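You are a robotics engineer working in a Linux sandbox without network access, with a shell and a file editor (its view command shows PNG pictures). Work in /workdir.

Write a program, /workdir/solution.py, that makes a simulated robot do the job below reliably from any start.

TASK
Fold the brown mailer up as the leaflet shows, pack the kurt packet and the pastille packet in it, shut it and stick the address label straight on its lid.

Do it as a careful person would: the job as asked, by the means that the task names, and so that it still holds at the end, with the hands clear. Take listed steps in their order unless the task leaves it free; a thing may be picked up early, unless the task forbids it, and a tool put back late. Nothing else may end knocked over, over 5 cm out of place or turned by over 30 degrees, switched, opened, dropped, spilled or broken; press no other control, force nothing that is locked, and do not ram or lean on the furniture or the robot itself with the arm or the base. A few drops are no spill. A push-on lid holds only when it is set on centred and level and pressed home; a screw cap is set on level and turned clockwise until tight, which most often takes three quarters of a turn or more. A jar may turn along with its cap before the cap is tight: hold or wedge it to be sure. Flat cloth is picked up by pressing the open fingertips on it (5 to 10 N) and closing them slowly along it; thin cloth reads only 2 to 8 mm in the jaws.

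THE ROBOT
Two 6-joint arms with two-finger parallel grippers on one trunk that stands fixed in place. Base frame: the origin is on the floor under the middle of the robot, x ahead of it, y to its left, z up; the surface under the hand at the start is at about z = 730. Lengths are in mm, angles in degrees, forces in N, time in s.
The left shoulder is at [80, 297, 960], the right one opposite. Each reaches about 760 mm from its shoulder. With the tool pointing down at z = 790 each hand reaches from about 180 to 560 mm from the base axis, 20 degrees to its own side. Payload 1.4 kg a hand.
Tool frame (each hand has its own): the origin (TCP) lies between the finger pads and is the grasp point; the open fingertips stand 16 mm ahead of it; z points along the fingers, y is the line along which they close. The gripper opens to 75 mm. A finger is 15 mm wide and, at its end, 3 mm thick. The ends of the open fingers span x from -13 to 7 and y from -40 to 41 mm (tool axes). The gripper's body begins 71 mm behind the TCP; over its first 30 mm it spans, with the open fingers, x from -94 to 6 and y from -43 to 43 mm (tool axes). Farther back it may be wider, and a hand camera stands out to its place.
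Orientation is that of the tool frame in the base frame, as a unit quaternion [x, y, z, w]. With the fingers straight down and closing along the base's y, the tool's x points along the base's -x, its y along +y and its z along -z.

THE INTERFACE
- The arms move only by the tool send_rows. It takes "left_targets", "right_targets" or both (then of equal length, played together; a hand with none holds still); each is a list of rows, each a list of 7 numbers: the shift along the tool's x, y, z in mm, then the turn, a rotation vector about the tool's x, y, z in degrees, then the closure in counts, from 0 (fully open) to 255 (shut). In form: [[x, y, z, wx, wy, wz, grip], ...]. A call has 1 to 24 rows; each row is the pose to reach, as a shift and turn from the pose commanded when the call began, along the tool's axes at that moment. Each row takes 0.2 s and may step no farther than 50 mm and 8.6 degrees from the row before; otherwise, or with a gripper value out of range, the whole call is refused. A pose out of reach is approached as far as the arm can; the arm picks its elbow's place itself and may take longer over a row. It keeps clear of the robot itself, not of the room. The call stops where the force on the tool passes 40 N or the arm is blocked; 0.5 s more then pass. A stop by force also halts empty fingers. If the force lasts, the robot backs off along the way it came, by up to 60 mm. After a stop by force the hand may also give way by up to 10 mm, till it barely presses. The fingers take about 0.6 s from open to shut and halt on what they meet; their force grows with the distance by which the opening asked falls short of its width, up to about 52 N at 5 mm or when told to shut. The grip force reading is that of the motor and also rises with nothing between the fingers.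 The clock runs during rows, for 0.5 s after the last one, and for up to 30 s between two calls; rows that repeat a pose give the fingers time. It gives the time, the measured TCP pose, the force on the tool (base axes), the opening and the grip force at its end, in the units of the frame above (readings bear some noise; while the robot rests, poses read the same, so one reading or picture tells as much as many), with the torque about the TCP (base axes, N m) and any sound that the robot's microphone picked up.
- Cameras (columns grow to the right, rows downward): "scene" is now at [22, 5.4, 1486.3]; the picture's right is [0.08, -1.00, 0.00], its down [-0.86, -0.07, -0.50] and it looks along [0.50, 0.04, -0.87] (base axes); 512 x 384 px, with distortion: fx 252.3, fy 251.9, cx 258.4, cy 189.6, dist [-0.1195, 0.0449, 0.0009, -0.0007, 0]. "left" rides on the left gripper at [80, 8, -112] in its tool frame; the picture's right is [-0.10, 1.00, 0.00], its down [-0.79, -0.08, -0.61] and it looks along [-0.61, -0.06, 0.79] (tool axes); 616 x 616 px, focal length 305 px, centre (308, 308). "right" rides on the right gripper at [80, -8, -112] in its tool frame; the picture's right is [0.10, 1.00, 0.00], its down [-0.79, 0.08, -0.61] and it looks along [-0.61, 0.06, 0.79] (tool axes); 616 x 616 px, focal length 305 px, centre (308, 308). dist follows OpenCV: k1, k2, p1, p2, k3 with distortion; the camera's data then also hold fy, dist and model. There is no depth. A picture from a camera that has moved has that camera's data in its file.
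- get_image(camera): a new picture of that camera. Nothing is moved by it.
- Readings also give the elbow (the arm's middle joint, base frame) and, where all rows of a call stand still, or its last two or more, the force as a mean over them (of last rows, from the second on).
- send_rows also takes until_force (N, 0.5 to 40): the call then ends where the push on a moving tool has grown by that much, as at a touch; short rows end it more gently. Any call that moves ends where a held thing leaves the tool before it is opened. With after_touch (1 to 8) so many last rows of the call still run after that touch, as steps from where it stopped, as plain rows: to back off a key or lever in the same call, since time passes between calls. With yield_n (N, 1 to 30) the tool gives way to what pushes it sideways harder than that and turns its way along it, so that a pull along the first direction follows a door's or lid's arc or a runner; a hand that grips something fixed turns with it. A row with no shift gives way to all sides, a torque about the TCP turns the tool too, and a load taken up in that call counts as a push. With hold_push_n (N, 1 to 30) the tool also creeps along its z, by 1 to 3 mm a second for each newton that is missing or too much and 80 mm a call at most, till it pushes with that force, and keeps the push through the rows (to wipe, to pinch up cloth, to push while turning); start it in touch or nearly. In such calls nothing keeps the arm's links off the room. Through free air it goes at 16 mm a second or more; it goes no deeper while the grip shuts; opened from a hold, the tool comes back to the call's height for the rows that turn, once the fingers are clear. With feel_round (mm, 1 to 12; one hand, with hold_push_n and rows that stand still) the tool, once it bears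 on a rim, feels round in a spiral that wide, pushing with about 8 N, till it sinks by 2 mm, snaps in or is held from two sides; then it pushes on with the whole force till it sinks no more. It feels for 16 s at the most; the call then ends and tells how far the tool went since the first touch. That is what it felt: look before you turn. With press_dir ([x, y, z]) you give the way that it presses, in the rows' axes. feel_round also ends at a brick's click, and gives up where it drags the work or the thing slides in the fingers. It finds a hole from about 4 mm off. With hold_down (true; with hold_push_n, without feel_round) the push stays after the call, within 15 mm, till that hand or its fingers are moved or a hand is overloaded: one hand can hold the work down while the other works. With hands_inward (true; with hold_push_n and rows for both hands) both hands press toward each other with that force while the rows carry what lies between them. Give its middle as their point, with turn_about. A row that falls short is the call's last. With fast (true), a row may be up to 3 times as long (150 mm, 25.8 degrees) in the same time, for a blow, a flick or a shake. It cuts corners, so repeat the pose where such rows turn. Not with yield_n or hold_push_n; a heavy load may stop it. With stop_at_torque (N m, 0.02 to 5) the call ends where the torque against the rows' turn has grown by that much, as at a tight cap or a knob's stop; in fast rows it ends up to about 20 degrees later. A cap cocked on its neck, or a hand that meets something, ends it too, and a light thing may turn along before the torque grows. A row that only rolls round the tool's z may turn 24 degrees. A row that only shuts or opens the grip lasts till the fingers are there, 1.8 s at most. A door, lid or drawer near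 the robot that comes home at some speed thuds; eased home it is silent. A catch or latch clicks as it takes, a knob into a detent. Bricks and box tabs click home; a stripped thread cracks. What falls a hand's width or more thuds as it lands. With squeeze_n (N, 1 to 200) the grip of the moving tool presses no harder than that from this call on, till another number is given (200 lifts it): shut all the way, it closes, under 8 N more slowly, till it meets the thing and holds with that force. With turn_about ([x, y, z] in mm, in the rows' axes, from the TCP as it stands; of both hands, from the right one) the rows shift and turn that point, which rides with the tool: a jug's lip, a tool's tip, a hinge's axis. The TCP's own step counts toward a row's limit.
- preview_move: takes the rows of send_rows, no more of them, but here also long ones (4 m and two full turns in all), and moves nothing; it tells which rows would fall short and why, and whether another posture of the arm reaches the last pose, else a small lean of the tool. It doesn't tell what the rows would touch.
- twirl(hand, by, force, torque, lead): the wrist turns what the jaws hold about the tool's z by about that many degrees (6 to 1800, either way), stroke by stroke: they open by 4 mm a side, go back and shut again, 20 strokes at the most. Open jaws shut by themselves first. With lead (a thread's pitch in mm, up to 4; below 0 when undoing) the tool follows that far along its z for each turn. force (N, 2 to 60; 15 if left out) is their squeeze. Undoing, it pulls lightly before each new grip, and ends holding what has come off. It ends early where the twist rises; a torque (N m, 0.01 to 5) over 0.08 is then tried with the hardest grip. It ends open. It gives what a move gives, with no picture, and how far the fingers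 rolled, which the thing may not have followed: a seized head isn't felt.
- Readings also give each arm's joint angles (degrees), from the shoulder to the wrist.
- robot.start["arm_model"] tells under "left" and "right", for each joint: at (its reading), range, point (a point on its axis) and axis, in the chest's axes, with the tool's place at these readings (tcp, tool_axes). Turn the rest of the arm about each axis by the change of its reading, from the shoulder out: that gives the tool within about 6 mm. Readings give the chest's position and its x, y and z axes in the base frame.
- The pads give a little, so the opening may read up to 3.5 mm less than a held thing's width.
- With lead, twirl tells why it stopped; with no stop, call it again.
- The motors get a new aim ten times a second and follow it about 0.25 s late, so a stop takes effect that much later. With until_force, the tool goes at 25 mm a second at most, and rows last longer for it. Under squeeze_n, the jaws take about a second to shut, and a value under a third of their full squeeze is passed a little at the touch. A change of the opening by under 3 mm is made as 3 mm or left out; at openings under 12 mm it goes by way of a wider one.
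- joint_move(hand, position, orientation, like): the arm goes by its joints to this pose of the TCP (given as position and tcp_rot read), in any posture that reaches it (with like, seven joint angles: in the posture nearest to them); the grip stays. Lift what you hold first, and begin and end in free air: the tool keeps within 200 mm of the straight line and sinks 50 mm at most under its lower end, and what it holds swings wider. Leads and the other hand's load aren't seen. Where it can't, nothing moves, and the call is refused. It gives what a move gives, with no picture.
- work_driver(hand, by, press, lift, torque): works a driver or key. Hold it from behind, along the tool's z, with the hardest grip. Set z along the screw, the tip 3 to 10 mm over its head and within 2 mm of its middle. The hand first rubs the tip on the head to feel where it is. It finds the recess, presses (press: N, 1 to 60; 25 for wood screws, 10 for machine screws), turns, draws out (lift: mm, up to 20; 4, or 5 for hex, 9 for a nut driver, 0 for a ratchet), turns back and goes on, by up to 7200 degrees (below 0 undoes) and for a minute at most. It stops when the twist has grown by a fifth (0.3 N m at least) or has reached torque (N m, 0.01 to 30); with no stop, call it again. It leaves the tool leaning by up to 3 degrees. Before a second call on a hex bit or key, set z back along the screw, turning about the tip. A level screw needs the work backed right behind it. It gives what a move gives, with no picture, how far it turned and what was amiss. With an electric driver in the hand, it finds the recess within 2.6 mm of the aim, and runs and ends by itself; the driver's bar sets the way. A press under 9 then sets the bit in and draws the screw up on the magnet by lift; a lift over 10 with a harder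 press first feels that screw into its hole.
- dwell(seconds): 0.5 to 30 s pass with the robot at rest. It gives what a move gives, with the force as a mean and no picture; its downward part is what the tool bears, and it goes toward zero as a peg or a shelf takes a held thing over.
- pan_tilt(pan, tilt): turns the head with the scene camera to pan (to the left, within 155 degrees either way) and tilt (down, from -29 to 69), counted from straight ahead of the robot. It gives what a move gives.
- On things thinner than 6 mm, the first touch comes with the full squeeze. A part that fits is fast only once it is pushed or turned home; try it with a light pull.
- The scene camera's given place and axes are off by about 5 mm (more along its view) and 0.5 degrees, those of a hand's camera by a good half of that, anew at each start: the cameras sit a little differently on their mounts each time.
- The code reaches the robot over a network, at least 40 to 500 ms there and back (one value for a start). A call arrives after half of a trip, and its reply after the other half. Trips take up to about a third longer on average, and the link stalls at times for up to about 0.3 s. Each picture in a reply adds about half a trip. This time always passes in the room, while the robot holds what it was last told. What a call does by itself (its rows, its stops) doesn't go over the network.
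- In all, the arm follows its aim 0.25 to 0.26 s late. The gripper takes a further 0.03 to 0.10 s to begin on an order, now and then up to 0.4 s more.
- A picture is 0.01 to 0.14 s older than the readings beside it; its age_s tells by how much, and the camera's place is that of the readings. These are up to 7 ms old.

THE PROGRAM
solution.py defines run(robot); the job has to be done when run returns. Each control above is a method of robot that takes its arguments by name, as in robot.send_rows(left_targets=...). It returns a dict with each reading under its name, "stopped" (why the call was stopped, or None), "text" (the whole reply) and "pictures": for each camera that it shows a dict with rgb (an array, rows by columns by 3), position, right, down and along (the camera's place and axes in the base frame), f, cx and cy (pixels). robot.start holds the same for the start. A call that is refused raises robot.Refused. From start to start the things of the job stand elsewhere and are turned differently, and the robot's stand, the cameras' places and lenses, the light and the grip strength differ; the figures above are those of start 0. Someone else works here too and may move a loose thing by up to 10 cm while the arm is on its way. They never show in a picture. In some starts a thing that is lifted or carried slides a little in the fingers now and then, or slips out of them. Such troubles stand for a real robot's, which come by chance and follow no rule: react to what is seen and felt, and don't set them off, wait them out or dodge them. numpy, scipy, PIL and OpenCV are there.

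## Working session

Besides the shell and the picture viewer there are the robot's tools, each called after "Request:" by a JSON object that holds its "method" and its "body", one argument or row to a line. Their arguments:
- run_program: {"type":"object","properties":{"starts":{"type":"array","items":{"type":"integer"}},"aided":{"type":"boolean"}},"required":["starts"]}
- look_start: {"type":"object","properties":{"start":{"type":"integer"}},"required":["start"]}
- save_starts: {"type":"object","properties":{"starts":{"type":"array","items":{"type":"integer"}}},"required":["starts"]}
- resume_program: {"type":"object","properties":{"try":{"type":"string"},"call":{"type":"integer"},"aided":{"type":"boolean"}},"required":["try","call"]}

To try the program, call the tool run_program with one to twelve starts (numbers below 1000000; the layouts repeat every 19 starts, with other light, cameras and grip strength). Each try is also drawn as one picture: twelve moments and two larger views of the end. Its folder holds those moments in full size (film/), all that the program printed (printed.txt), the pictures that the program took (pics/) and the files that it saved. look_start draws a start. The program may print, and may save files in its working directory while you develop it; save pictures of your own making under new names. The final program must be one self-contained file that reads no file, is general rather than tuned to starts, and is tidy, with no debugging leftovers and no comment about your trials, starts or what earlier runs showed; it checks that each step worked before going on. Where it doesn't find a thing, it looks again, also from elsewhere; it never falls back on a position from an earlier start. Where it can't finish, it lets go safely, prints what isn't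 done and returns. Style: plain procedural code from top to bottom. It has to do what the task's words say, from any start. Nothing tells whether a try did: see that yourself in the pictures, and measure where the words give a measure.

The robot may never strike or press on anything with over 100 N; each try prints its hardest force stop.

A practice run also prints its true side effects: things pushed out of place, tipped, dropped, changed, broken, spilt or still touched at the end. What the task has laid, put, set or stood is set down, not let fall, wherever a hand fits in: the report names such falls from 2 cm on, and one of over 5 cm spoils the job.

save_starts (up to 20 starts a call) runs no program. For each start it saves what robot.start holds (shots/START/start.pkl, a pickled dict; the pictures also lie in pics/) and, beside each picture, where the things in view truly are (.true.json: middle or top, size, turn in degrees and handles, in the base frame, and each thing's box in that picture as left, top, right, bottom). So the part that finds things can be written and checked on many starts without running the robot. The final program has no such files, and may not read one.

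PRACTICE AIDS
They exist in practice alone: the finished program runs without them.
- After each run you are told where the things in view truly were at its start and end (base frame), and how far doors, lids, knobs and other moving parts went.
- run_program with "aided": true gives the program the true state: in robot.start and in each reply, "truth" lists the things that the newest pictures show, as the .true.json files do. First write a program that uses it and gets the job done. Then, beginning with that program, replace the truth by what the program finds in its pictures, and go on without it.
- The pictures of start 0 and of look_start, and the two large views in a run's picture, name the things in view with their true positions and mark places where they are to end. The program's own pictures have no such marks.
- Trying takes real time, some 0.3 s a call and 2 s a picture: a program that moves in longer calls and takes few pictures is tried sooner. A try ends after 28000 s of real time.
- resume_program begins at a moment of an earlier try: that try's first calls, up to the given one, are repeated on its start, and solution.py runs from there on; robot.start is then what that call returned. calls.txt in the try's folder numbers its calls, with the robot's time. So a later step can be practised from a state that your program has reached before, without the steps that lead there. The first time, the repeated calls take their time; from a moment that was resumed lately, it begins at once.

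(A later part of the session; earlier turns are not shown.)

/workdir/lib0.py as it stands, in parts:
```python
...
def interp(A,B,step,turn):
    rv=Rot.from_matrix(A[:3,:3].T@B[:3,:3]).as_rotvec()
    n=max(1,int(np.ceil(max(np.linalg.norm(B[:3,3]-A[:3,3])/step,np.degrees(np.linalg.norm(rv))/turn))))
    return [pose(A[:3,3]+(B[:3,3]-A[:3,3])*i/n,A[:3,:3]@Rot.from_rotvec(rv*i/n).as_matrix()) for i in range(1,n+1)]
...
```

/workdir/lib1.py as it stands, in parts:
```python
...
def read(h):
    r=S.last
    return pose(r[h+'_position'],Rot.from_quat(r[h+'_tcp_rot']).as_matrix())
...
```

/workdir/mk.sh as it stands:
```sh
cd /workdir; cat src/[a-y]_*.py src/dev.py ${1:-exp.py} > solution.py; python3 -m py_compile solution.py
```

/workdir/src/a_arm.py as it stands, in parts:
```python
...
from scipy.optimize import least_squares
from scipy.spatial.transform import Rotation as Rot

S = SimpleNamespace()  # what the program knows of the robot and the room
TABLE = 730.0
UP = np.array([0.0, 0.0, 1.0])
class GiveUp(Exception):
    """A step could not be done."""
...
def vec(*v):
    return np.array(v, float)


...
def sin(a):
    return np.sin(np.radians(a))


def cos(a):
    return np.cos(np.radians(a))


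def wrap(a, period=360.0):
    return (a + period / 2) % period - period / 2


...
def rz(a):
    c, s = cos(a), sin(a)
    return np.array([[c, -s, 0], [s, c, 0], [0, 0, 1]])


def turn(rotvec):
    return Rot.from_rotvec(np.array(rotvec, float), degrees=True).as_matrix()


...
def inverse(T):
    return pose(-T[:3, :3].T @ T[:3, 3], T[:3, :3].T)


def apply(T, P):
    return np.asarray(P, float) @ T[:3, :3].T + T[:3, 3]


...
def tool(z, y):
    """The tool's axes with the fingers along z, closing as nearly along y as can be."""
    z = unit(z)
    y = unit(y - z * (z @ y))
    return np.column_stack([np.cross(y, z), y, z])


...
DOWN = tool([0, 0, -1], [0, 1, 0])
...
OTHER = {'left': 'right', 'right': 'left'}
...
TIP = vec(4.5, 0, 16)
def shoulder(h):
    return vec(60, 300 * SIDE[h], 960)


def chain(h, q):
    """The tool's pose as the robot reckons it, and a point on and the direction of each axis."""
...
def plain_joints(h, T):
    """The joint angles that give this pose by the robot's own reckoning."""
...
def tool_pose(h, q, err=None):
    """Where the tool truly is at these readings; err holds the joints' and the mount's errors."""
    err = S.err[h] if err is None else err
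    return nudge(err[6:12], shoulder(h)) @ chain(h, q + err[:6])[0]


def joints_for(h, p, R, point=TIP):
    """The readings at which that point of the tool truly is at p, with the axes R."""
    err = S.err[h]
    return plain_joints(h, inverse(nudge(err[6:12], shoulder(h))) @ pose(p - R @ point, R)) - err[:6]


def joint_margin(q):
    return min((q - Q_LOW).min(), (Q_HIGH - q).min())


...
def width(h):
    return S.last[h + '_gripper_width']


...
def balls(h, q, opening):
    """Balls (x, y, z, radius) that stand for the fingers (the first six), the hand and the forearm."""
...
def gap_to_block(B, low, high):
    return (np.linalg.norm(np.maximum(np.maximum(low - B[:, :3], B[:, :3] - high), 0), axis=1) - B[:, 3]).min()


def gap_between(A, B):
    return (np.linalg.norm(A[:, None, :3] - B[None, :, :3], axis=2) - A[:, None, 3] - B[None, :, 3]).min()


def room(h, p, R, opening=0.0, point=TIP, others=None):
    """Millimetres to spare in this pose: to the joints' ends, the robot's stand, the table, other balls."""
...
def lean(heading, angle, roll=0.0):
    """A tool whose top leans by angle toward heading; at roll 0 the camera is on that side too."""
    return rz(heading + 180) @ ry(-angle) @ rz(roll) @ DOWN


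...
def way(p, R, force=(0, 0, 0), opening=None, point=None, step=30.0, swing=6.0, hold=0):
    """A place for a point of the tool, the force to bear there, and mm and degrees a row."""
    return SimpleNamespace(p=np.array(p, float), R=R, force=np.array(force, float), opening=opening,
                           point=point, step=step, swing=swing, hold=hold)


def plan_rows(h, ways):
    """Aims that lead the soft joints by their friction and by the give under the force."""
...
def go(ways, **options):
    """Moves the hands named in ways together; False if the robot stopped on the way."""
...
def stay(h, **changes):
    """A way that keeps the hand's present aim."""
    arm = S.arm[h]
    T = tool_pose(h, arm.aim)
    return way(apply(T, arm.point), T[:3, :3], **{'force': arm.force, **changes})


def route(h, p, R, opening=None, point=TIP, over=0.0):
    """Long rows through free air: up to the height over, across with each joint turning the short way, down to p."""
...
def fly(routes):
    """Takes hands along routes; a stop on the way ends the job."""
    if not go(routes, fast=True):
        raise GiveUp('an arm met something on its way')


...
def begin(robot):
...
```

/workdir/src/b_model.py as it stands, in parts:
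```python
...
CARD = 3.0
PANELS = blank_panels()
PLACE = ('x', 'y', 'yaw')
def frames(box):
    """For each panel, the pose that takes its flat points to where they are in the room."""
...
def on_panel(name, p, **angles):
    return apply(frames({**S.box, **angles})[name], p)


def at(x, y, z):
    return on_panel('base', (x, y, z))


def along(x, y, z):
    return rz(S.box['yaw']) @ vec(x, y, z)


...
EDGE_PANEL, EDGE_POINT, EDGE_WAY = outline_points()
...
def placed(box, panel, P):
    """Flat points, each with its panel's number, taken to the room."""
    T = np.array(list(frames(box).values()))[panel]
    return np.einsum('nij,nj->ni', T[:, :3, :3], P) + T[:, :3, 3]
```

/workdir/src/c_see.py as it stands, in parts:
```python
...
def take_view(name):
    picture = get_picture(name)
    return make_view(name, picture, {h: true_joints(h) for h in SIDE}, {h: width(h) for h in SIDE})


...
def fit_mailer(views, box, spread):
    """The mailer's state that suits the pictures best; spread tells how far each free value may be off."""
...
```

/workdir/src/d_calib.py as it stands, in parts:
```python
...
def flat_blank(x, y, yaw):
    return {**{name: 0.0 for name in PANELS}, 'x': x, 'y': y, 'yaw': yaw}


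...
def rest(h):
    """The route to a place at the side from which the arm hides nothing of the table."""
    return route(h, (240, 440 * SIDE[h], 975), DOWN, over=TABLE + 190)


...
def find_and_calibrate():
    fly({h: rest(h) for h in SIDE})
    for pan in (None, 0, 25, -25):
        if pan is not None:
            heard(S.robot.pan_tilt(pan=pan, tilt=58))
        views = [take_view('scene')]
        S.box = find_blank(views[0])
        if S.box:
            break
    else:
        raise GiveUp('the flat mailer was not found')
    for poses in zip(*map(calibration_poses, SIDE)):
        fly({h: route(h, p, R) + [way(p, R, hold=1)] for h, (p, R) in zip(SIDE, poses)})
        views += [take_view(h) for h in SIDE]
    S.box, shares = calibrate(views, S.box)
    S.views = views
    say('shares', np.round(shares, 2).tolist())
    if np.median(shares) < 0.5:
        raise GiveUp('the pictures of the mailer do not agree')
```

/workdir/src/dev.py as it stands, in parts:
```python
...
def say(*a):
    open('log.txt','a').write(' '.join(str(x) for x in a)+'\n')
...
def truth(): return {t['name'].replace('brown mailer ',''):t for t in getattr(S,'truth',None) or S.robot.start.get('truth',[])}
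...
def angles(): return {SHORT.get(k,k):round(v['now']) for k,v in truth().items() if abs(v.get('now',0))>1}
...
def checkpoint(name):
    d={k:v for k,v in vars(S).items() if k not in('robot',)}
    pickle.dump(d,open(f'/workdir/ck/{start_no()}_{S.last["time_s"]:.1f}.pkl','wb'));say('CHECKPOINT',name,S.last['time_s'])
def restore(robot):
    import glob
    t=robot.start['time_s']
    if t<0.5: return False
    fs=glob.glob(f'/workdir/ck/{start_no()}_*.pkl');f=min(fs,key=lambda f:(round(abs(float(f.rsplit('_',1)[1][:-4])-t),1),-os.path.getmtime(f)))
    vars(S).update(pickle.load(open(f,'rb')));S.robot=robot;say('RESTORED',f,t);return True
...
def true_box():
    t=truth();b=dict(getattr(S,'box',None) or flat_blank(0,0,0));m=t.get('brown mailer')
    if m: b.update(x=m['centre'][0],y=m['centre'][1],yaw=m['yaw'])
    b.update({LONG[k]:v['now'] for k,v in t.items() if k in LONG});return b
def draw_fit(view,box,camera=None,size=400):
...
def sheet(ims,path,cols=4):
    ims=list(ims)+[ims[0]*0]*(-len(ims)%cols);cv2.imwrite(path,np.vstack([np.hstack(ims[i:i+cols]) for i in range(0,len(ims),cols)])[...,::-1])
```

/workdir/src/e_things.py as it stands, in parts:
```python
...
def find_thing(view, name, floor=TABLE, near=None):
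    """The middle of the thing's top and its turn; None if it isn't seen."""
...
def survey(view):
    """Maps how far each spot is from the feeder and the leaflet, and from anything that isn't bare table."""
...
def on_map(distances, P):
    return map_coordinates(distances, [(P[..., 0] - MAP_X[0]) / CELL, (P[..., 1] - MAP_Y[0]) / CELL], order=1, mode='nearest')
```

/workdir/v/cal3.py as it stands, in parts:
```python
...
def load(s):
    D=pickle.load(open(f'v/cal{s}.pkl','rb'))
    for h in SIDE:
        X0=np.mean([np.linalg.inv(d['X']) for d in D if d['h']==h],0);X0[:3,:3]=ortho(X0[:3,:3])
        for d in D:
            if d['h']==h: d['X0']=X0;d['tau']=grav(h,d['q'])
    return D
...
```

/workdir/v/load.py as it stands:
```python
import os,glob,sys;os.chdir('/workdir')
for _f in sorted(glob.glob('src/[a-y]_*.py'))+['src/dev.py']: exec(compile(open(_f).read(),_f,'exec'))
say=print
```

```bash
cd /workdir; python3 - <<'E'
s=open('src/d_calib.py').read()
s=s.replace("route(h, (240, 440 * SIDE[h], 975), DOWN, over=TABLE + 190)","route(h, (170, 510 * SIDE[h], 985), rz(25 * SIDE[h]) @ DOWN, over=TABLE + 190)")
s=s.replace("""    S.views = views
    say('shares', np.round(shares, 2).tolist())
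""","""    say('shares', np.round(shares, 2).tolist())
""").replace("""        raise GiveUp('the pictures of the mailer do not agree')
""","""        raise GiveUp('the pictures of the mailer do not agree')
    return views[0]
""")
open('src/d_calib.py','w').write(s)
E
cat > src/f_drag.py <<'E'


# ---------------------------------------------------------------- making room and bringing the blank into place

def look(spread, cameras=('scene', 'left', 'right')):
    """Brings the mailer's state up to date; spread tells what may have changed, and by how much."""
    views = [take_view(name) for name in cameras]
    S.box, doubt, share = fit_mailer(views, S.box, spread)
    seen(views, spread, doubt, share)
    return share


def slanted(out, outward, backward=15.0):
    """A tool that closes along the level direction out and leans that way, and toward the robot, as does its camera."""
    ahead = np.cross(out, UP) * np.sign(out[1])
    return turn(np.cross(UP, out) * outward) @ turn(np.cross(ahead, UP) * backward) @ tool(-UP, np.cross(UP, ahead))


def own_side(h):
    return vec(0, SIDE[h], 0)


def pressing_tool(h, p):
    """A tool for pressing on p that leans toward its shoulder as far as the reach needs."""
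    to_shoulder = (shoulder(h) - p)[:2]
    heading = SIDE[h] * 180 + wrap(np.degrees(np.arctan2(to_shoulder[1], to_shoulder[0])) - 180) / 2
    return lean(heading, np.interp(np.linalg.norm(to_shoulder), (230, 300, 500, 640), (3, 15, 15, 42)))


def drag(tracks, load, over=TABLE + 110):
    """Presses shut fingertips on the first point of each track and draws what is under them along it."""
    fly({h: route(h, P[0] + 22 * UP, pressing_tool(h, P[0]), opening=0, over=over) for h, P in tracks.items()})
    ways = {}
    for h, P in tracks.items():
        first, last = pressing_tool(h, P[0]), pressing_tool(h, P[-1])
        ways[h] = [way(P[0] + 10 * UP, first), way(P[0] + 3 * UP, first), way(P[0], first, -load / 2 * UP), way(P[0], first, -load * UP, hold=1)]
        ways[h] += [way(p, pressing_tool(h, p), load * (0.4 * (p - before) / max(4, np.linalg.norm(p - before)) - UP), step=50, swing=9)
                    for before, p in zip(P, P[1:])]
        ways[h] += [way(P[-1], last, -load * UP), way(P[-1], last), way(P[-1] + 15 * UP, last), way(P[-1] + 95 * UP, last, step=45)]
    move(ways)


def move(ways, **options):
    if not go(ways, **options):
        raise GiveUp('an arm met something')


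def eased(length, step):
    """Shares of a way, row by row, that begin and end gently."""
    n = max(2, int(np.ceil(length / step)) + 1)
    return np.interp(np.arange(n + 1), [0, 1, n - 1, n], [0, 0.5, n - 1.5, n - 1]) / (n - 1) if n > 2 else vec(0, 0.5, 1)


def outline(box, extra=()):
    """Points round the mailer in its own axes, with extra ones for the hands."""
    P = placed({**box, 'x': 0, 'y': 0, 'yaw': 0}, EDGE_PANEL[::5], EDGE_POINT[::5])[:, :2]
    return np.vstack([P, *extra])


def laid(P, places):
    """These points of the mailer in the room, for each place (x, y, yaw)."""
    x, y, yaw = np.moveaxis(np.asarray(places, float)[..., None], -2, 0)
    return np.stack([x + P[:, 0] * cos(yaw) - P[:, 1] * sin(yaw), y + P[:, 0] * sin(yaw) + P[:, 1] * cos(yaw)], -1)


def crowding(P, places):
    return (np.maximum(0, 25 - on_map(S.clear, laid(P, places)).min(-1)) / 5) ** 2


def best_place(P, wish, slack):
    """The place nearest to the wish at which these points of the mailer are clear of the feeder and the leaflet."""
    places = np.array(np.meshgrid(*[np.linspace(-2.5, 2.5, n) * s + w for n, s, w in zip((11, 21, 5), slack, wish)])).reshape(3, -1).T
    places = places[places[:, 0] > S.front + 105]
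    return places[(crowding(P, places) + (((places - wish) / (np.array(slack) + 1e-6)) ** 2).sum(1)).argmin()]


def best_path(P, start, goal):
    """Places from start to goal, turning either way and bowed out so that the mailer touches nothing."""
    t, middle, paths, costs = np.linspace(0, 1, 25)[:, None], P.mean(0)[None], [], []
    a, b = laid(middle, start), laid(middle, goal)
    short = wrap(goal[2] - start[2])
    for swing in (short, short - 360 * np.sign(short)):
        yaw = start[2] + swing * t
        for bow in np.mgrid[-100:101:20, -100:101:20].reshape(2, -1).T:
            line = a + (b - a) * t + bow * np.sin(np.pi * t)
            path = np.hstack([line - laid(middle, np.hstack([0 * line, yaw]))[:, 0], yaw])
            paths.append(path)
            costs.append(crowding(P, path).max() + crowding(P, path).mean() + (bow ** 2).sum() / 3000 + abs(swing) / 15
                         + (max(0, S.front + 80 - line[:, 0].min()) / 10) ** 2)
    return paths[np.argmin(costs)]


def best_stroke(path):
    """Tracks for two fingertips on the blank that take it as far along the path as the arms allow."""
    spots = np.array([(x, y) for x in range(-200, 201, 20) for y in range(-110, 291, 20)
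                      if abs(x) < 70 or (abs(y) < 45) or (abs(x) < 85 and y < 115)], float)
    for n in range(len(path), 2, -1):
        P = laid(spots, path[:n])
        spare = {h: np.minimum(np.minimum(590 - r, r - 260), 2 * (P[..., 0] - max(S.front + 20, 250))).min(0)
                 for h in SIDE for r in [np.linalg.norm(P - shoulder(h)[:2], axis=2)]}
        apart = P[::3, :, None] - P[::3, None]
        span = np.linalg.norm(apart[0], axis=2)
        score = np.minimum.reduce([np.minimum(spare['left'][:, None], spare['right']) / 2, span - 200,
                                   np.minimum(apart[..., 1].min(0), P[-1, :, None, 1] - P[-1, :, 1]) - 130])
        for k in np.argsort(-score, axis=None)[:12]:
            if score.flat[k] < 0:
                break
            tracks = {h: np.insert(P[:, i], 2, TABLE + CARD, axis=1) for h, i in zip(SIDE, np.unravel_index(k, score.shape))}
            if all(room_for_both({h: (T[i], pressing_tool(h, T[i])) for h, T in tracks.items()}) > 0 for i in (0, n // 2, n - 1)):
                t = eased(max(np.linalg.norm(np.diff(T, axis=0), axis=1).sum() for T in tracks.values()), 22) * (n - 1)
                return {h: np.column_stack([np.interp(t, np.arange(n), c) for c in T.T]) for h, T in tracks.items()}, path[n - 1]
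    raise GiveUp('the mailer lies out of reach')


def room_for_both(poses):
    bodies = {h: balls(h, joints_for(h, p, R), 0) for h, (p, R) in poses.items()}
    return min(room(h, p, R, others=bodies[OTHER[h]]) for h, (p, R) in poses.items())


def place_of(box):
    return vec(*(box[n] for n in PLACE))


def is_at(goal):
    miss = place_of(S.box) - goal
    return np.hypot(*miss[:2]) < 14 and abs(wrap(miss[2])) < 6


def drag_blank(goal):
    for _ in range(9):
        if is_at(goal):
            return
        tracks, reached = best_stroke(best_path(outline(S.box), place_of(S.box), goal))
        drag(tracks, 7)
        S.box.update(zip(PLACE, reached));say('stroke to', reached)
        look({'x': 15, 'y': 15, 'yaw': 7})
    raise GiveUp('the blank would not slide into place')


def plan_places():
    """Where the mailer is to lie for its front and back, and for the rest; and the points that it sweeps on its way."""
    flat = outline(S.box)
    walled = outline({**S.box, 'front': 75, 'back': 75})
    S.first_place = best_place(outline(S.box, [(x, -200) for x in (-60, 0, 60)]), (410, -15, -4), (20, 50, 6))
    S.second_place = best_place(np.vstack([walled, [(x, y) for x in (-275, 275) for y in (-50, 0, 50)]]), (420, 0, -90), (20, 60, 0))
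    paths = [(flat, best_path(flat, place_of(S.box), S.first_place)), (walled, best_path(walled, S.first_place, S.second_place))]
    hands = [laid(np.array([(-30, 350), (30, 350)]), S.first_place), laid(np.array([(-275, -30), (-275, 30)]), S.second_place)]
    return np.vstack([laid(P, path).reshape(-1, 2) for P, path in paths] + hands)


def parking_spot(name, swept):
    """The nearest free spot to the left to which the packet can be slid in a straight line."""
    start, other = S.things[name].top[:2], S.things[PACKETS[1 - PACKETS.index(name)]].top[:2]
    spots = np.vstack([start, np.mgrid[220:560:10, 200:560:10].reshape(2, -1).T])
    lines = start + np.linspace(0.15, 1, 12)[:, None, None] * (spots - start)
    blank = laid(outline(S.box), place_of(S.box))
    reach = np.linalg.norm(spots - shoulder('left')[:2], axis=1)
    lacks = [80 - cKDTree(swept).query(spots)[0], 65 - on_map(S.bare, spots), 125 - np.linalg.norm(spots - other, axis=1),
             reach - 490, 230 - reach, (95 - np.linalg.norm(lines - other, axis=2).min(0)) / 2,
             (55 - cKDTree(blank).query(lines)[0].min(0)) / 2, 50 - on_map(S.clear, lines).min(0)]
    cost = np.sum(np.maximum(0, lacks) ** 2, 0) / 10 + np.linalg.norm(spots - start, axis=1) / 10
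    cost[0] -= 10
    return spots[cost.argmin()], cost.min()


def seek(name, h, floor=TABLE):
    """Looks for a thing with a hand's camera where it was last seen, then with the head, then from elsewhere."""
    for attempt in range(4):
        last = S.things.get(name)
        if attempt % 2 and floor == TABLE:
            fly({h: rest(h)})
            S.things[name] = find_thing(take_view('scene'), name) or last
            continue
        aim = vec(430, 330 * SIDE[h], TABLE) if last is None else last.top
        hover(h, aim + (attempt * 20, -attempt * 15 * SIDE[h], 0), 130 + 40 * attempt)
        found = find_thing(take_view(h), name, floor, near=None if last is None else last.top)
        if found:
            S.things[name] = found
            return found
    raise GiveUp('the %s was not found' % name)


def hover(h, p, height):
    """Brings a hand's camera to look down on p."""
    away = (p - shoulder(h))[:2]
    heading, reach = np.degrees(np.arctan2(away[1], away[0])), np.linalg.norm(away)
    tip = shoulder(h) + np.clip(reach + 35, 290, 480) * vec(cos(heading), sin(heading), 0)
    R = lean(heading + 180, np.interp(reach, (300, 500, 650), (-5, 0, 12)))
    tip[2] = p[2] + height - 40
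    fly({h: route(h, tip, R, opening=75, over=TABLE + 110) + [way(tip, R, hold=1)]})


def park_packets(swept):
    """Slides the packets out of the mailer's way and into good reach."""
    for _ in range(6):
        spots = {name: parking_spot(name, swept) for name in PACKETS}
        moves = [name for name in PACKETS if np.linalg.norm(spots[name][0] - S.things[name].top[:2]) > 12]
        if not moves:
            return
        name = min(moves, key=lambda name: spots[name][1])
        start = seek(name, 'left').top
        goal = np.r_[parking_spot(name, swept)[0], start[2]];say('park', name, start, goal)
        drag({'left': start + eased(np.linalg.norm(goal - start), 25)[:, None] * (goal - start)}, 5)
        S.things[name].top = goal
        seek(name, 'left')


def get_ready():
    view = find_and_calibrate()
    S.things = {name: find_thing(view, name) for name in LOOKS}
    for name in LOOKS:
        if S.things[name] is None:
            seek(name, 'left' if name in PACKETS else 'right')
    survey(view)
    swept = plan_places();say('places', S.first_place, S.second_place)
    fly({'right': route('right', (330, -260, 930), DOWN)})
    park_packets(swept)
    drag_blank(S.first_place)
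E
sed -i 's/^from scipy.spatial.transform import Rotation as Rot/from scipy.spatial import cKDTree\nfrom scipy.spatial.transform import Rotation as Rot/' src/a_arm.py
cat >> src/dev.py <<'E'
def seen(views,spread,doubt,share):
    t=true_box();S.nlook=getattr(S,'nlook',0)+1
    say('  LOOK',S.nlook,'t%.0f'%S.last['time_s'],'share %.2f'%share,' '.join('%s %.0f±%.1f(%.0f)'%(n,S.box[n],doubt[n],t[n]) for n in spread))
    sheet([draw_fit(v,S.box) for v in views],'look%02d.jpg'%S.nlook,len(views))
    pickle.dump(([SimpleNamespace(**{k:x for k,x in vars(v).items() if k not in('red','light','kind')}) for v in views],S.err,S.mount,S.box,t,spread),open('look%02d.pkl'%S.nlook,'wb'))
E
cat > v/t6.py <<'E'
exec(open('/workdir/v/load.py').read())
ims=[]
for f in sorted(glob.glob('v/survey*.pkl')):
    vars(S).update(pickle.load(open(f,'rb')));t0=time.time();swept=plan_places();t1=time.time()
    im=np.dstack([np.clip(S.bare*20,0,255)]*2+[np.clip(S.clear*20,0,255)]).astype(np.uint8);px=lambda P:np.rint(np.stack([(P[...,1]-MAP_Y[0])/CELL,(P[...,0]-MAP_X[0])/CELL],-1)*2).astype(int)
    im=cv2.resize(im,None,fx=2,fy=2);C=lambda p,c,r=1:cv2.circle(im,tuple(px(p).tolist()),r,c,1)
    for p in swept: C(p,(210,210,210))
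    for pl,c in((place_of(S.box),(150,90,0)),(S.first_place,(0,160,0))):
        for p in laid(outline(S.box),pl): C(p,c)
    for p in laid(outline({**S.box,'front':75,'back':75}),S.second_place): C(p,(0,0,255))
    o=[]
    for _ in range(6):
        spots={n:parking_spot(n,swept) for n in PACKETS};mv=[n for n in PACKETS if np.linalg.norm(spots[n][0]-S.things[n].top[:2])>12]
        if not mv: break
        n=min(mv,key=lambda n:spots[n][1]);cv2.line(im,tuple(px(S.things[n].top).tolist()),tuple(px(spots[n][0]).tolist()),(255,0,0));S.things[n].top[:2]=spots[n][0];o.append('%s %s c%.0f'%(n[:4],spots[n][0],spots[n][1]))
    for n in PACKETS: C(S.things[n].top,(255,0,0),28)
    st=[];t2=time.time()
    while not is_at(S.first_place) and len(st)<8:
        path=best_path(outline(S.box),place_of(S.box),S.first_place);cl=on_map(S.clear,laid(outline(S.box),path)).min()
        tr,r=best_stroke(path);S.box.update(zip(PLACE,r));st.append('%s cl%.0f n%d'%(r,cl,len(tr['left'])))
        for T in tr.values():
            for p in T: C(p,(255,0,255),2)
    print(f[-6:-4],S.first_place,S.second_place,o,st,'%.1f %.1f'%(t1-t0,time.time()-t2));ims.append(im[::-1,::-1][:, 40:-60])
sheet(ims,'v/a.png',3)
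E
python3 v/t6.py
```

```text
21 [410.  -27.5  -4. ] [420.   0. -90.] ['kurt [290. 330.] c13', 'past [430. 400.] c19'] ['[394.5 -31.9  -8.9] cl8 n16', '[410.  -27.5  -4. ] cl24 n3'] 0.2 0.2
22 [410. -15.  -4.] [420.   0. -90.] ['kurt [370. 410.] c5'] ['[410. -15.  -4.] cl19 n10'] 0.2 0.1
24 [410. -15.  -4.] [410.  45. -90.] ['kurt [350. 400.] c3', 'past [520. 470.] c6'] ['[410. -15.  -4.] cl40 n9'] 0.2 0.1
26 [410. -15.  -4.] [420.  30. -90.] ['past [450. 410.] c23'] ['[410. -15.  -4.] cl34 n13'] 0.2 0.1
27 [400. -15.  -4.] [420.   0. -90.] ['past [550. 340.] c23', 'kurt [310. 360.] c25'] ['[400. -15.  -4.] cl26 n15'] 0.2 0.1
28 [410. -15.  -4.] [420.   0. -90.] ['kurt [440. 410.] c11', 'past [550. 350.] c18'] ['[433.8 -30.5  19.8] cl81 n17', '[410. -15.  -4.] cl158 n5'] 0.2 0.3
29 [410.   47.5  -4. ] [410. 120. -90.] ['kurt [400. 480.] c4', 'past [530. 440.] c15'] ['[410.   47.5  -4. ] cl34 n12'] 0.2 0.1
37 [410. -15.  -4.] [420.   0. -90.] ['past [430. 410.] c19'] ['[410. -15.  -4.] cl22 n23'] 0.2 0.1
```

View /workdir/v/a.png

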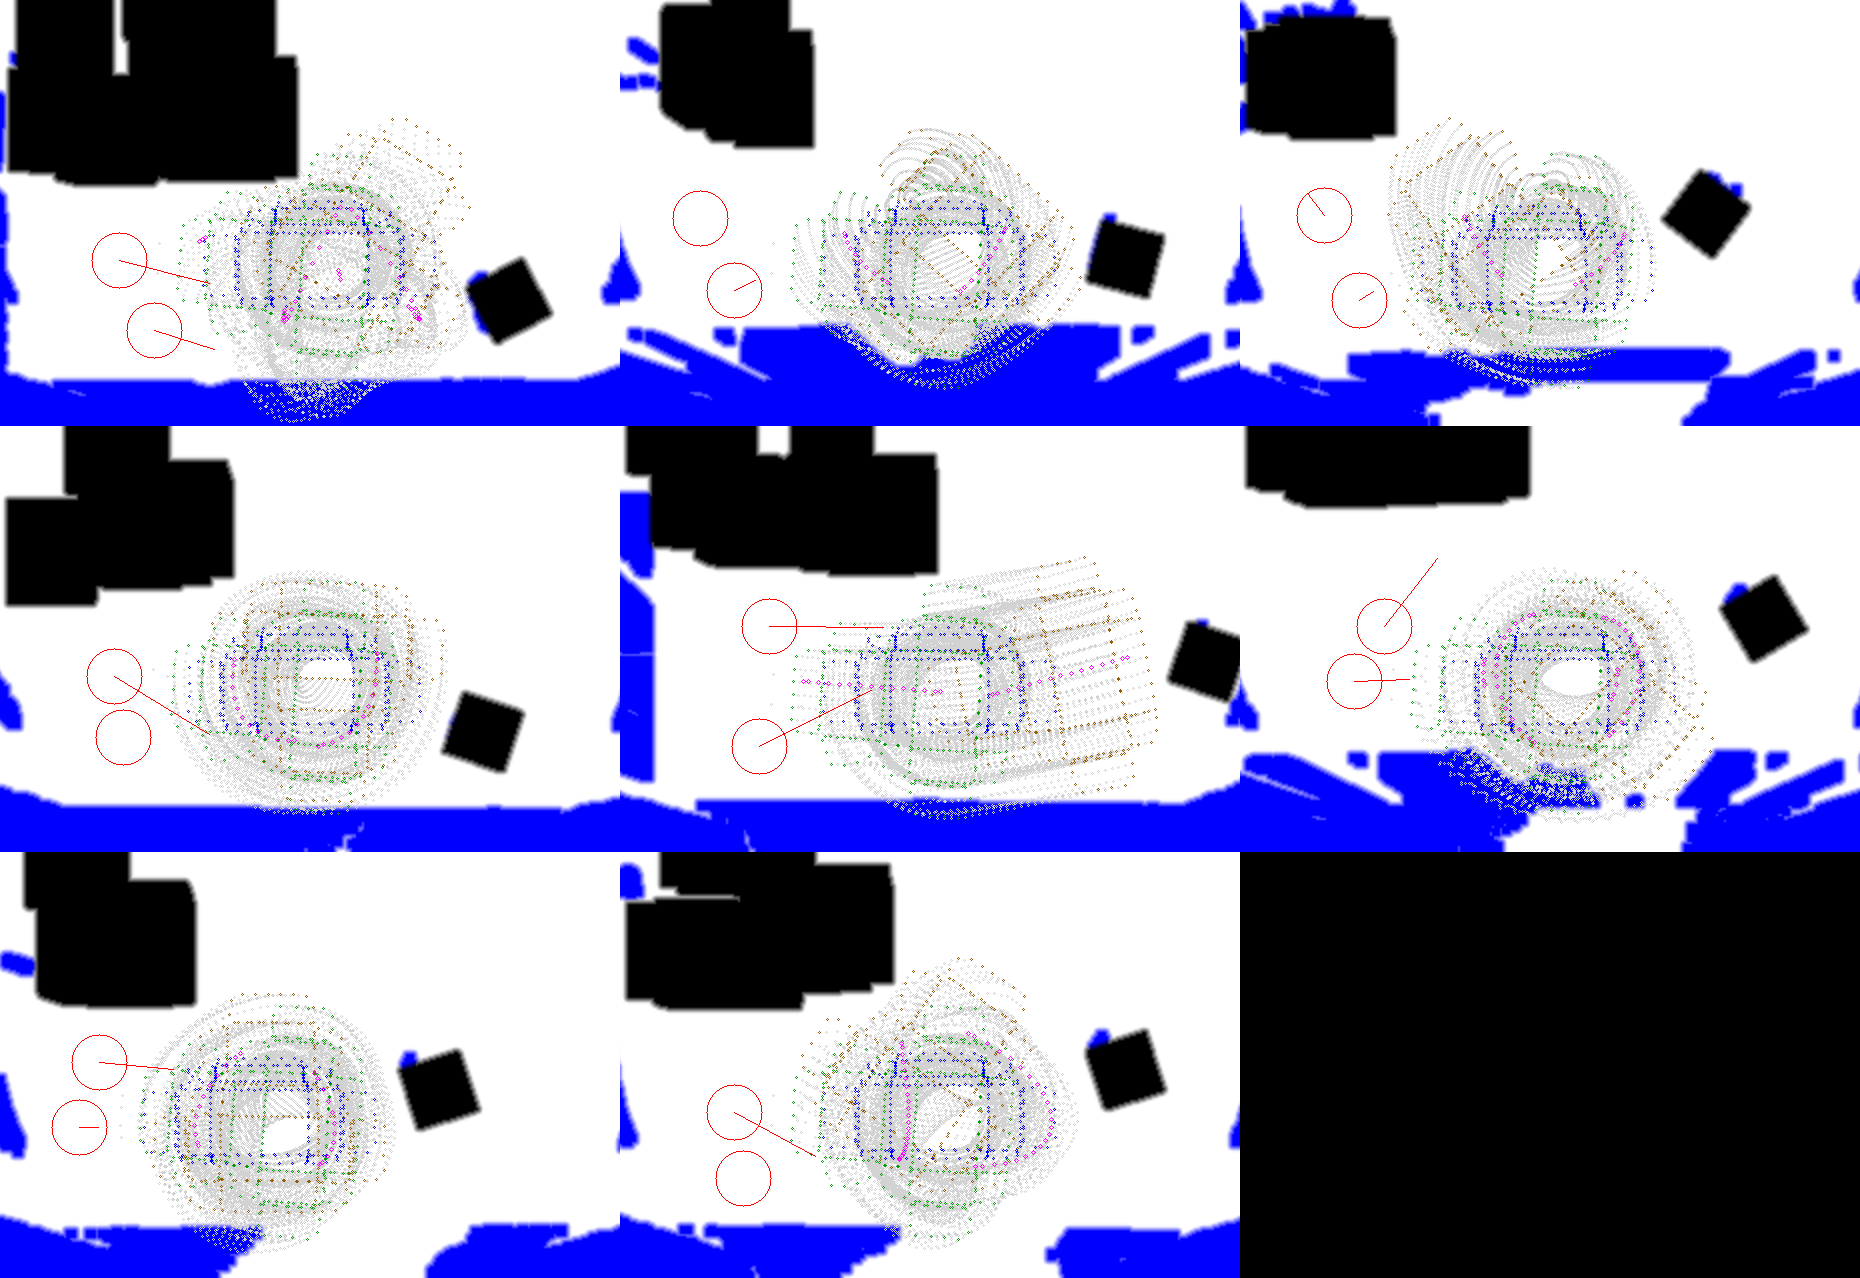

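```bash
cd /workdir; cat > src/g_fold.py <<'E'


# ---------------------------------------------------------------- folding

def pin(h, p, R, load):
    """Holds the mailer down with shut fingertips."""
    return [way(p + 10 * UP, R), way(p + 3 * UP, R), way(p, R, -load / 3 * UP), way(p, R, -load * 2 / 3 * UP), way(p, R, -load * UP, hold=1)]


def unpin(h):
    at_rest = stay(h, force=(0, 0, 0))
    return [stay(h, force=S.arm[h].force / 2), at_rest, way(at_rest.p + 15 * UP, at_rest.R)]


def outward(name):
    return along(*PANELS[name].out)


def finger(R, out, opening=75.0):
    """The inner corner of the end of the finger on that side."""
    return vec(4.5, np.sign(R[:, 1] @ out) * opening / 2, 16)


def swung(name, edge, angle, reach=1.0, under=0.0):
    """A point of a panel, a share of the way from its crease to the given edge, with the panel at this angle."""
    panel, edge = PANELS[name], vec(*edge, CARD / 2)
    p = edge - panel.out * ((edge - panel.crease) @ panel.out) * (1 - reach) - under * UP
    return on_panel(name, p, **{name: angle})


def lift_edge(h, name, edge):
    """Presses a finger against a flat panel's edge and raises it by friction, while the other hand holds against it."""
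    out, other = outward(name), OTHER[h]
    R, start = slanted(out, 12), swung(name, edge, 0, under=1)
    holding = stay(other)
    fly({h: route(h, start + 9 * out + 22 * UP, R, opening=75, point=finger(R, out), over=TABLE + 110)})
    acting = [way(start + 9 * out + z * UP, R) for z in (10, 4)] + [way(start + 9 * out, R, -2.5 * UP, hold=1)]
    acting += [way(start + gap * out, R, -2.5 * UP - push * out) for gap, push in ((5, 2.5), (1, 4.5), (0, 7), (0, 7))]
    for a in (0, 5, 12, 20, 30, 40, 50, 60):
        radial, square = cos(a) * out + sin(a) * UP, cos(a) * UP - sin(a) * out
        acting.append(way(swung(name, edge, a, under=0.5), R, -5.5 * radial + min(1.5, a / 15) * square))
    acting += [way(swung(name, edge, 45), R, -2 * (out + UP)), way(swung(name, edge, 32), R), way(swung(name, edge, 28, 1.35), R)]
    against = [way(holding.p, holding.R, holding.force + max(0, -w.force @ out - 1.5) * out) for w in acting for _ in range(w.hold + 1)]
    move({h: acting, other: against})


def sweep(h, name, edge, start, end):
    """Folds a raised panel over with the inner face of an open finger."""
    out = outward(name)
    R = slanted(out, 22)
    ways = [way(swung(name, edge, start, 1.3, 6), R, point=finger(R, out)), way(swung(name, edge, 0, 1.1) + 6 * UP, R, hold=1)]
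    for a in np.linspace(start, end, 12):
        square = cos(a) * UP - sin(a) * out
        ways.append(way(swung(name, edge, a, 0.78, np.interp(a, (start, 78), (12, 2))), R, square * a / 35))
    ways += [way(ways[-1].p, R, ways[-1].force * 1.3, hold=1)]
    ways += [way(swung(name, edge, a, 0.8, 2), R) for a in np.linspace(end, 55, 5)[1:]]
    move({h: ways + [way(ways[-1].p + 60 * UP, R)]})


def raise_back():
    front, back = outward('front'), outward('back')
    R = slanted(front, 48, 12)
    fly({'right': route('right', at(0, -35, 25), R, opening=0, over=TABLE + 110)})
    move({'right': pin('right', at(0, -35, CARD), R, 12)})
    lift_edge('left', 'tuck', (0, 308))
    S.box['tuck'] = 25
    look({'x': 4, 'y': 4, 'yaw': 2, 'tuck': 15, 'lid': 3}, ('scene', 'left'))
    R = slanted(back, 52, 20)
    fly({'left': route('left', at(0, 325, 25), R, opening=0)})
    ways = [way(at(0, 315, 8), R, hold=1), way(at(0, 295, 6), R)]
    for s, a, b in ((228, 3, 2), (222, 9, 6), (215, 16, 11), (210, 23, 16), (205, 30, 21), (200, 37, 25), (170, 42, 22), (140, 47, 18), (110, 52, 14), (80, 57, 9)):
        ways.append(way(on_panel('lid', (0, 64 + s, -2), back=a, lid=b), R, step=50))
    for a in np.linspace(62, 135, 8):
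        ways.append(way(swung('back', (0, 127), a, 0.8, 3), R, (cos(a) * UP - sin(a) * back) * a / 35))
    ways += [way(ways[-1].p, R, ways[-1].force * 1.3, hold=1)]
    ways += [way(swung('back', (0, 127), a, 0.8, 3), R) for a in np.linspace(135, 60, 5)[1:]]
    move({'left': ways + [way(at(0, 170, 70), R), way(at(0, 230, 130), R)]})
    move({'right': unpin('right')})
    S.box.update(back=73, lid=8)
    fly({'right': route('right', at(0, -150, 110), slanted(front, 12), opening=75)})
    look({'x': 4, 'y': 4, 'yaw': 2, 'back': 12, 'lid': 12, 'tuck': 12})
E
cat >> src/dev.py <<'E'
_move=move
def rel(h): return apply(inverse(frames(S.box)['base']),where(h))
def brief(tag=''):
    m=truth().get('brown mailer',{});B=inverse(frames(S.box)['base'])
    say('   ',tag,'t%.1f'%S.last['time_s'],*['%s aim%s off%s w%.0f'%(h[0],apply(B,stay(h).p).round().astype(int),(B[:3,:3]@(where(h)-stay(h).p)).round().astype(int),width(h)) for h in S.moved],'box',[round(v) for v in m.get('centre',[0,0,0])],m.get('yaw'),str(angles()).replace("'",'').replace(': ',''))
def move(ways,**o):
    k=getattr(S,'trace',0);S.moved=list(ways)
    if not k or o.get('until_force'): return _move(ways,**o)
    ways={h:[SimpleNamespace(**{**vars(w),'hold':0}) for w in(W if isinstance(W,list) else[W]) for _ in range(w.hold+1)] for h,W in ways.items()}
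    for i in range(0,max(map(len,ways.values())),k):
        try: _move({h:W[i:i+k] for h,W in ways.items() if W[i:i+k]},**o)
        finally: brief('row%d'%(i+k))
E
cat > exp.py <<'E'
def work():
    if not hasattr(S,'stage'):
        get_ready();S.stage=1;checkpoint('placed')
    S.trace=3
    raise_back()
    checkpoint('back')
def run(robot):
    begin(robot);restore(robot)
    try: work()
    except GiveUp as e: say('GAVE UP',e)
E
sh mk.sh; cat > v/dry.py <<'E'
exec(open('/workdir/v/load.py').read())
# dry run: prints the least room along each move
def panel_points(box):
    P=[]
    for (n,p),T in zip(PANELS.items(),frames(box).values()):
        o=p.outline;g=np.mgrid[o[:,0].min():o[:,0].max():8,o[:,1].min():o[:,1].max():8].reshape(2,-1).T
        g=[q for q in g if cv2.pointPolygonTest(o.astype(np.float32),tuple(q),False)>=0];P.append(apply(T,np.insert(np.vstack([o]+g),2,1.5,axis=1)))
    return np.vstack(P)
import inspect
def go(ways,**o):
    plans={h:plan_rows(h,w if isinstance(w,list) else [w]) for h,w in ways.items()};worst={}
    PP=panel_points(S.box)
    for i in range(max(map(len,plans.values()))):
        for h,pl in plans.items(): S.arm[h]=pl[min(i,len(pl)-1)]
        B={h:balls(h,S.arm[h].aim,S.arm[h].opening) for h in SIDE};C={h:balls(h,plain_joints(h,S.arm[h].sent),S.arm[h].opening) for h in SIDE}
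        for h in plans:
            b=B[h];hi=b[b[:,2]-b[:,3]<TABLE+78]
            for k,v in dict(joint=joint_margin(plain_joints(h,S.arm[h].sent)),stand=gap_to_block(C[h],vec(-300,-400,805),vec(168,400,897)),table=(b[2:,2]-b[2:,3]).min()-TABLE,arms=gap_between(C[h],C[OTHER[h]]),
                obst=(on_map(S.clear,hi)-hi[:,3]).min() if len(hi) else 999,box=gap_between(b[6:],np.insert(PP,3,0,axis=1))).items(): worst[h[0]+k]=min(worst.get(h[0]+k,999),v)
    S.rows=getattr(S,'rows',0)+i+1+4
    lim=dict(joint=5,stand=22,table=4,arms=15,obst=10,box=5)
    bad={k:round(v) for k,v in worst.items() if v<lim[k[1:]]}
    if bad or VERB: print('   ',[f.function for f in inspect.stack()[1:4] if f.function not in('move','fly','_move')][0],inspect.stack()[2].lineno,'rows',i+1,bad)
    return True
def move(w,**o): go(w)
def look(*a,**k): return 1
def where(h,point=None): return apply(tool_pose(h,S.arm[h].aim),S.arm[h].point if point is None else point)
def say(*a):
    if a[0]=='beyond reach': return
VERB=False
def setup(f,place='first_place'):
    vars(S).update(pickle.load(open(f,'rb')));plan_places();S.box=flat_blank(*getattr(S,place));S.unsure=set();S.rows=0
    S.arm={h:SimpleNamespace(point=TIP,opening=0.,aim=joints_for(h,(400,150*SIDE[h],930),DOWN),lead=np.zeros(6),trim=np.zeros(6),force=np.zeros(3)) for h in SIDE}
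    for h in SIDE: S.arm[h].sent=chain(h,S.arm[h].aim)[0]
    print(f[-6:-4],getattr(S,place))
E
cat > v/d1.py <<'E'
exec(open('/workdir/v/dry.py').read())
for f in ('21','24','29'):
    setup(f'v/survey{f}.pkl');raise_back();print(S.rows)
E
python3 v/d1.py
```

```text
21 [410.  -27.5  -4. ]
121
24 [410. -15.  -4.]
121
29 [410.   47.5  -4. ]
121
```

```bash
cd /workdir && ls && wc -l src/*.py && cat exp.py && cat mk.sh
```

```text
__pycache__
ck
exp.py
exp_sweep.py
geo.py
kin.py
lib0.py
lib1.py
mk.sh
mont.py
pics
plot.py
runs
shots
solution.py
src
start0
v
vis.py
  367 src/a_arm.py
   84 src/b_model.py
  147 src/c_see.py
  136 src/d_calib.py
   76 src/dev.py
   96 src/e_things.py
  218 src/f_drag.py
   81 src/g_fold.py
 1205 total
def work():
    if not hasattr(S,'stage'):
        get_ready();S.stage=1;checkpoint('placed')
    S.trace=3
    raise_back()
    checkpoint('back')
def run(robot):
    begin(robot);restore(robot)
    try: work()
    except GiveUp as e: say('GAVE UP',e)
cd /workdir; cat src/[a-y]_*.py src/dev.py ${1:-exp.py} > solution.py; python3 -m py_compile solution.py
```

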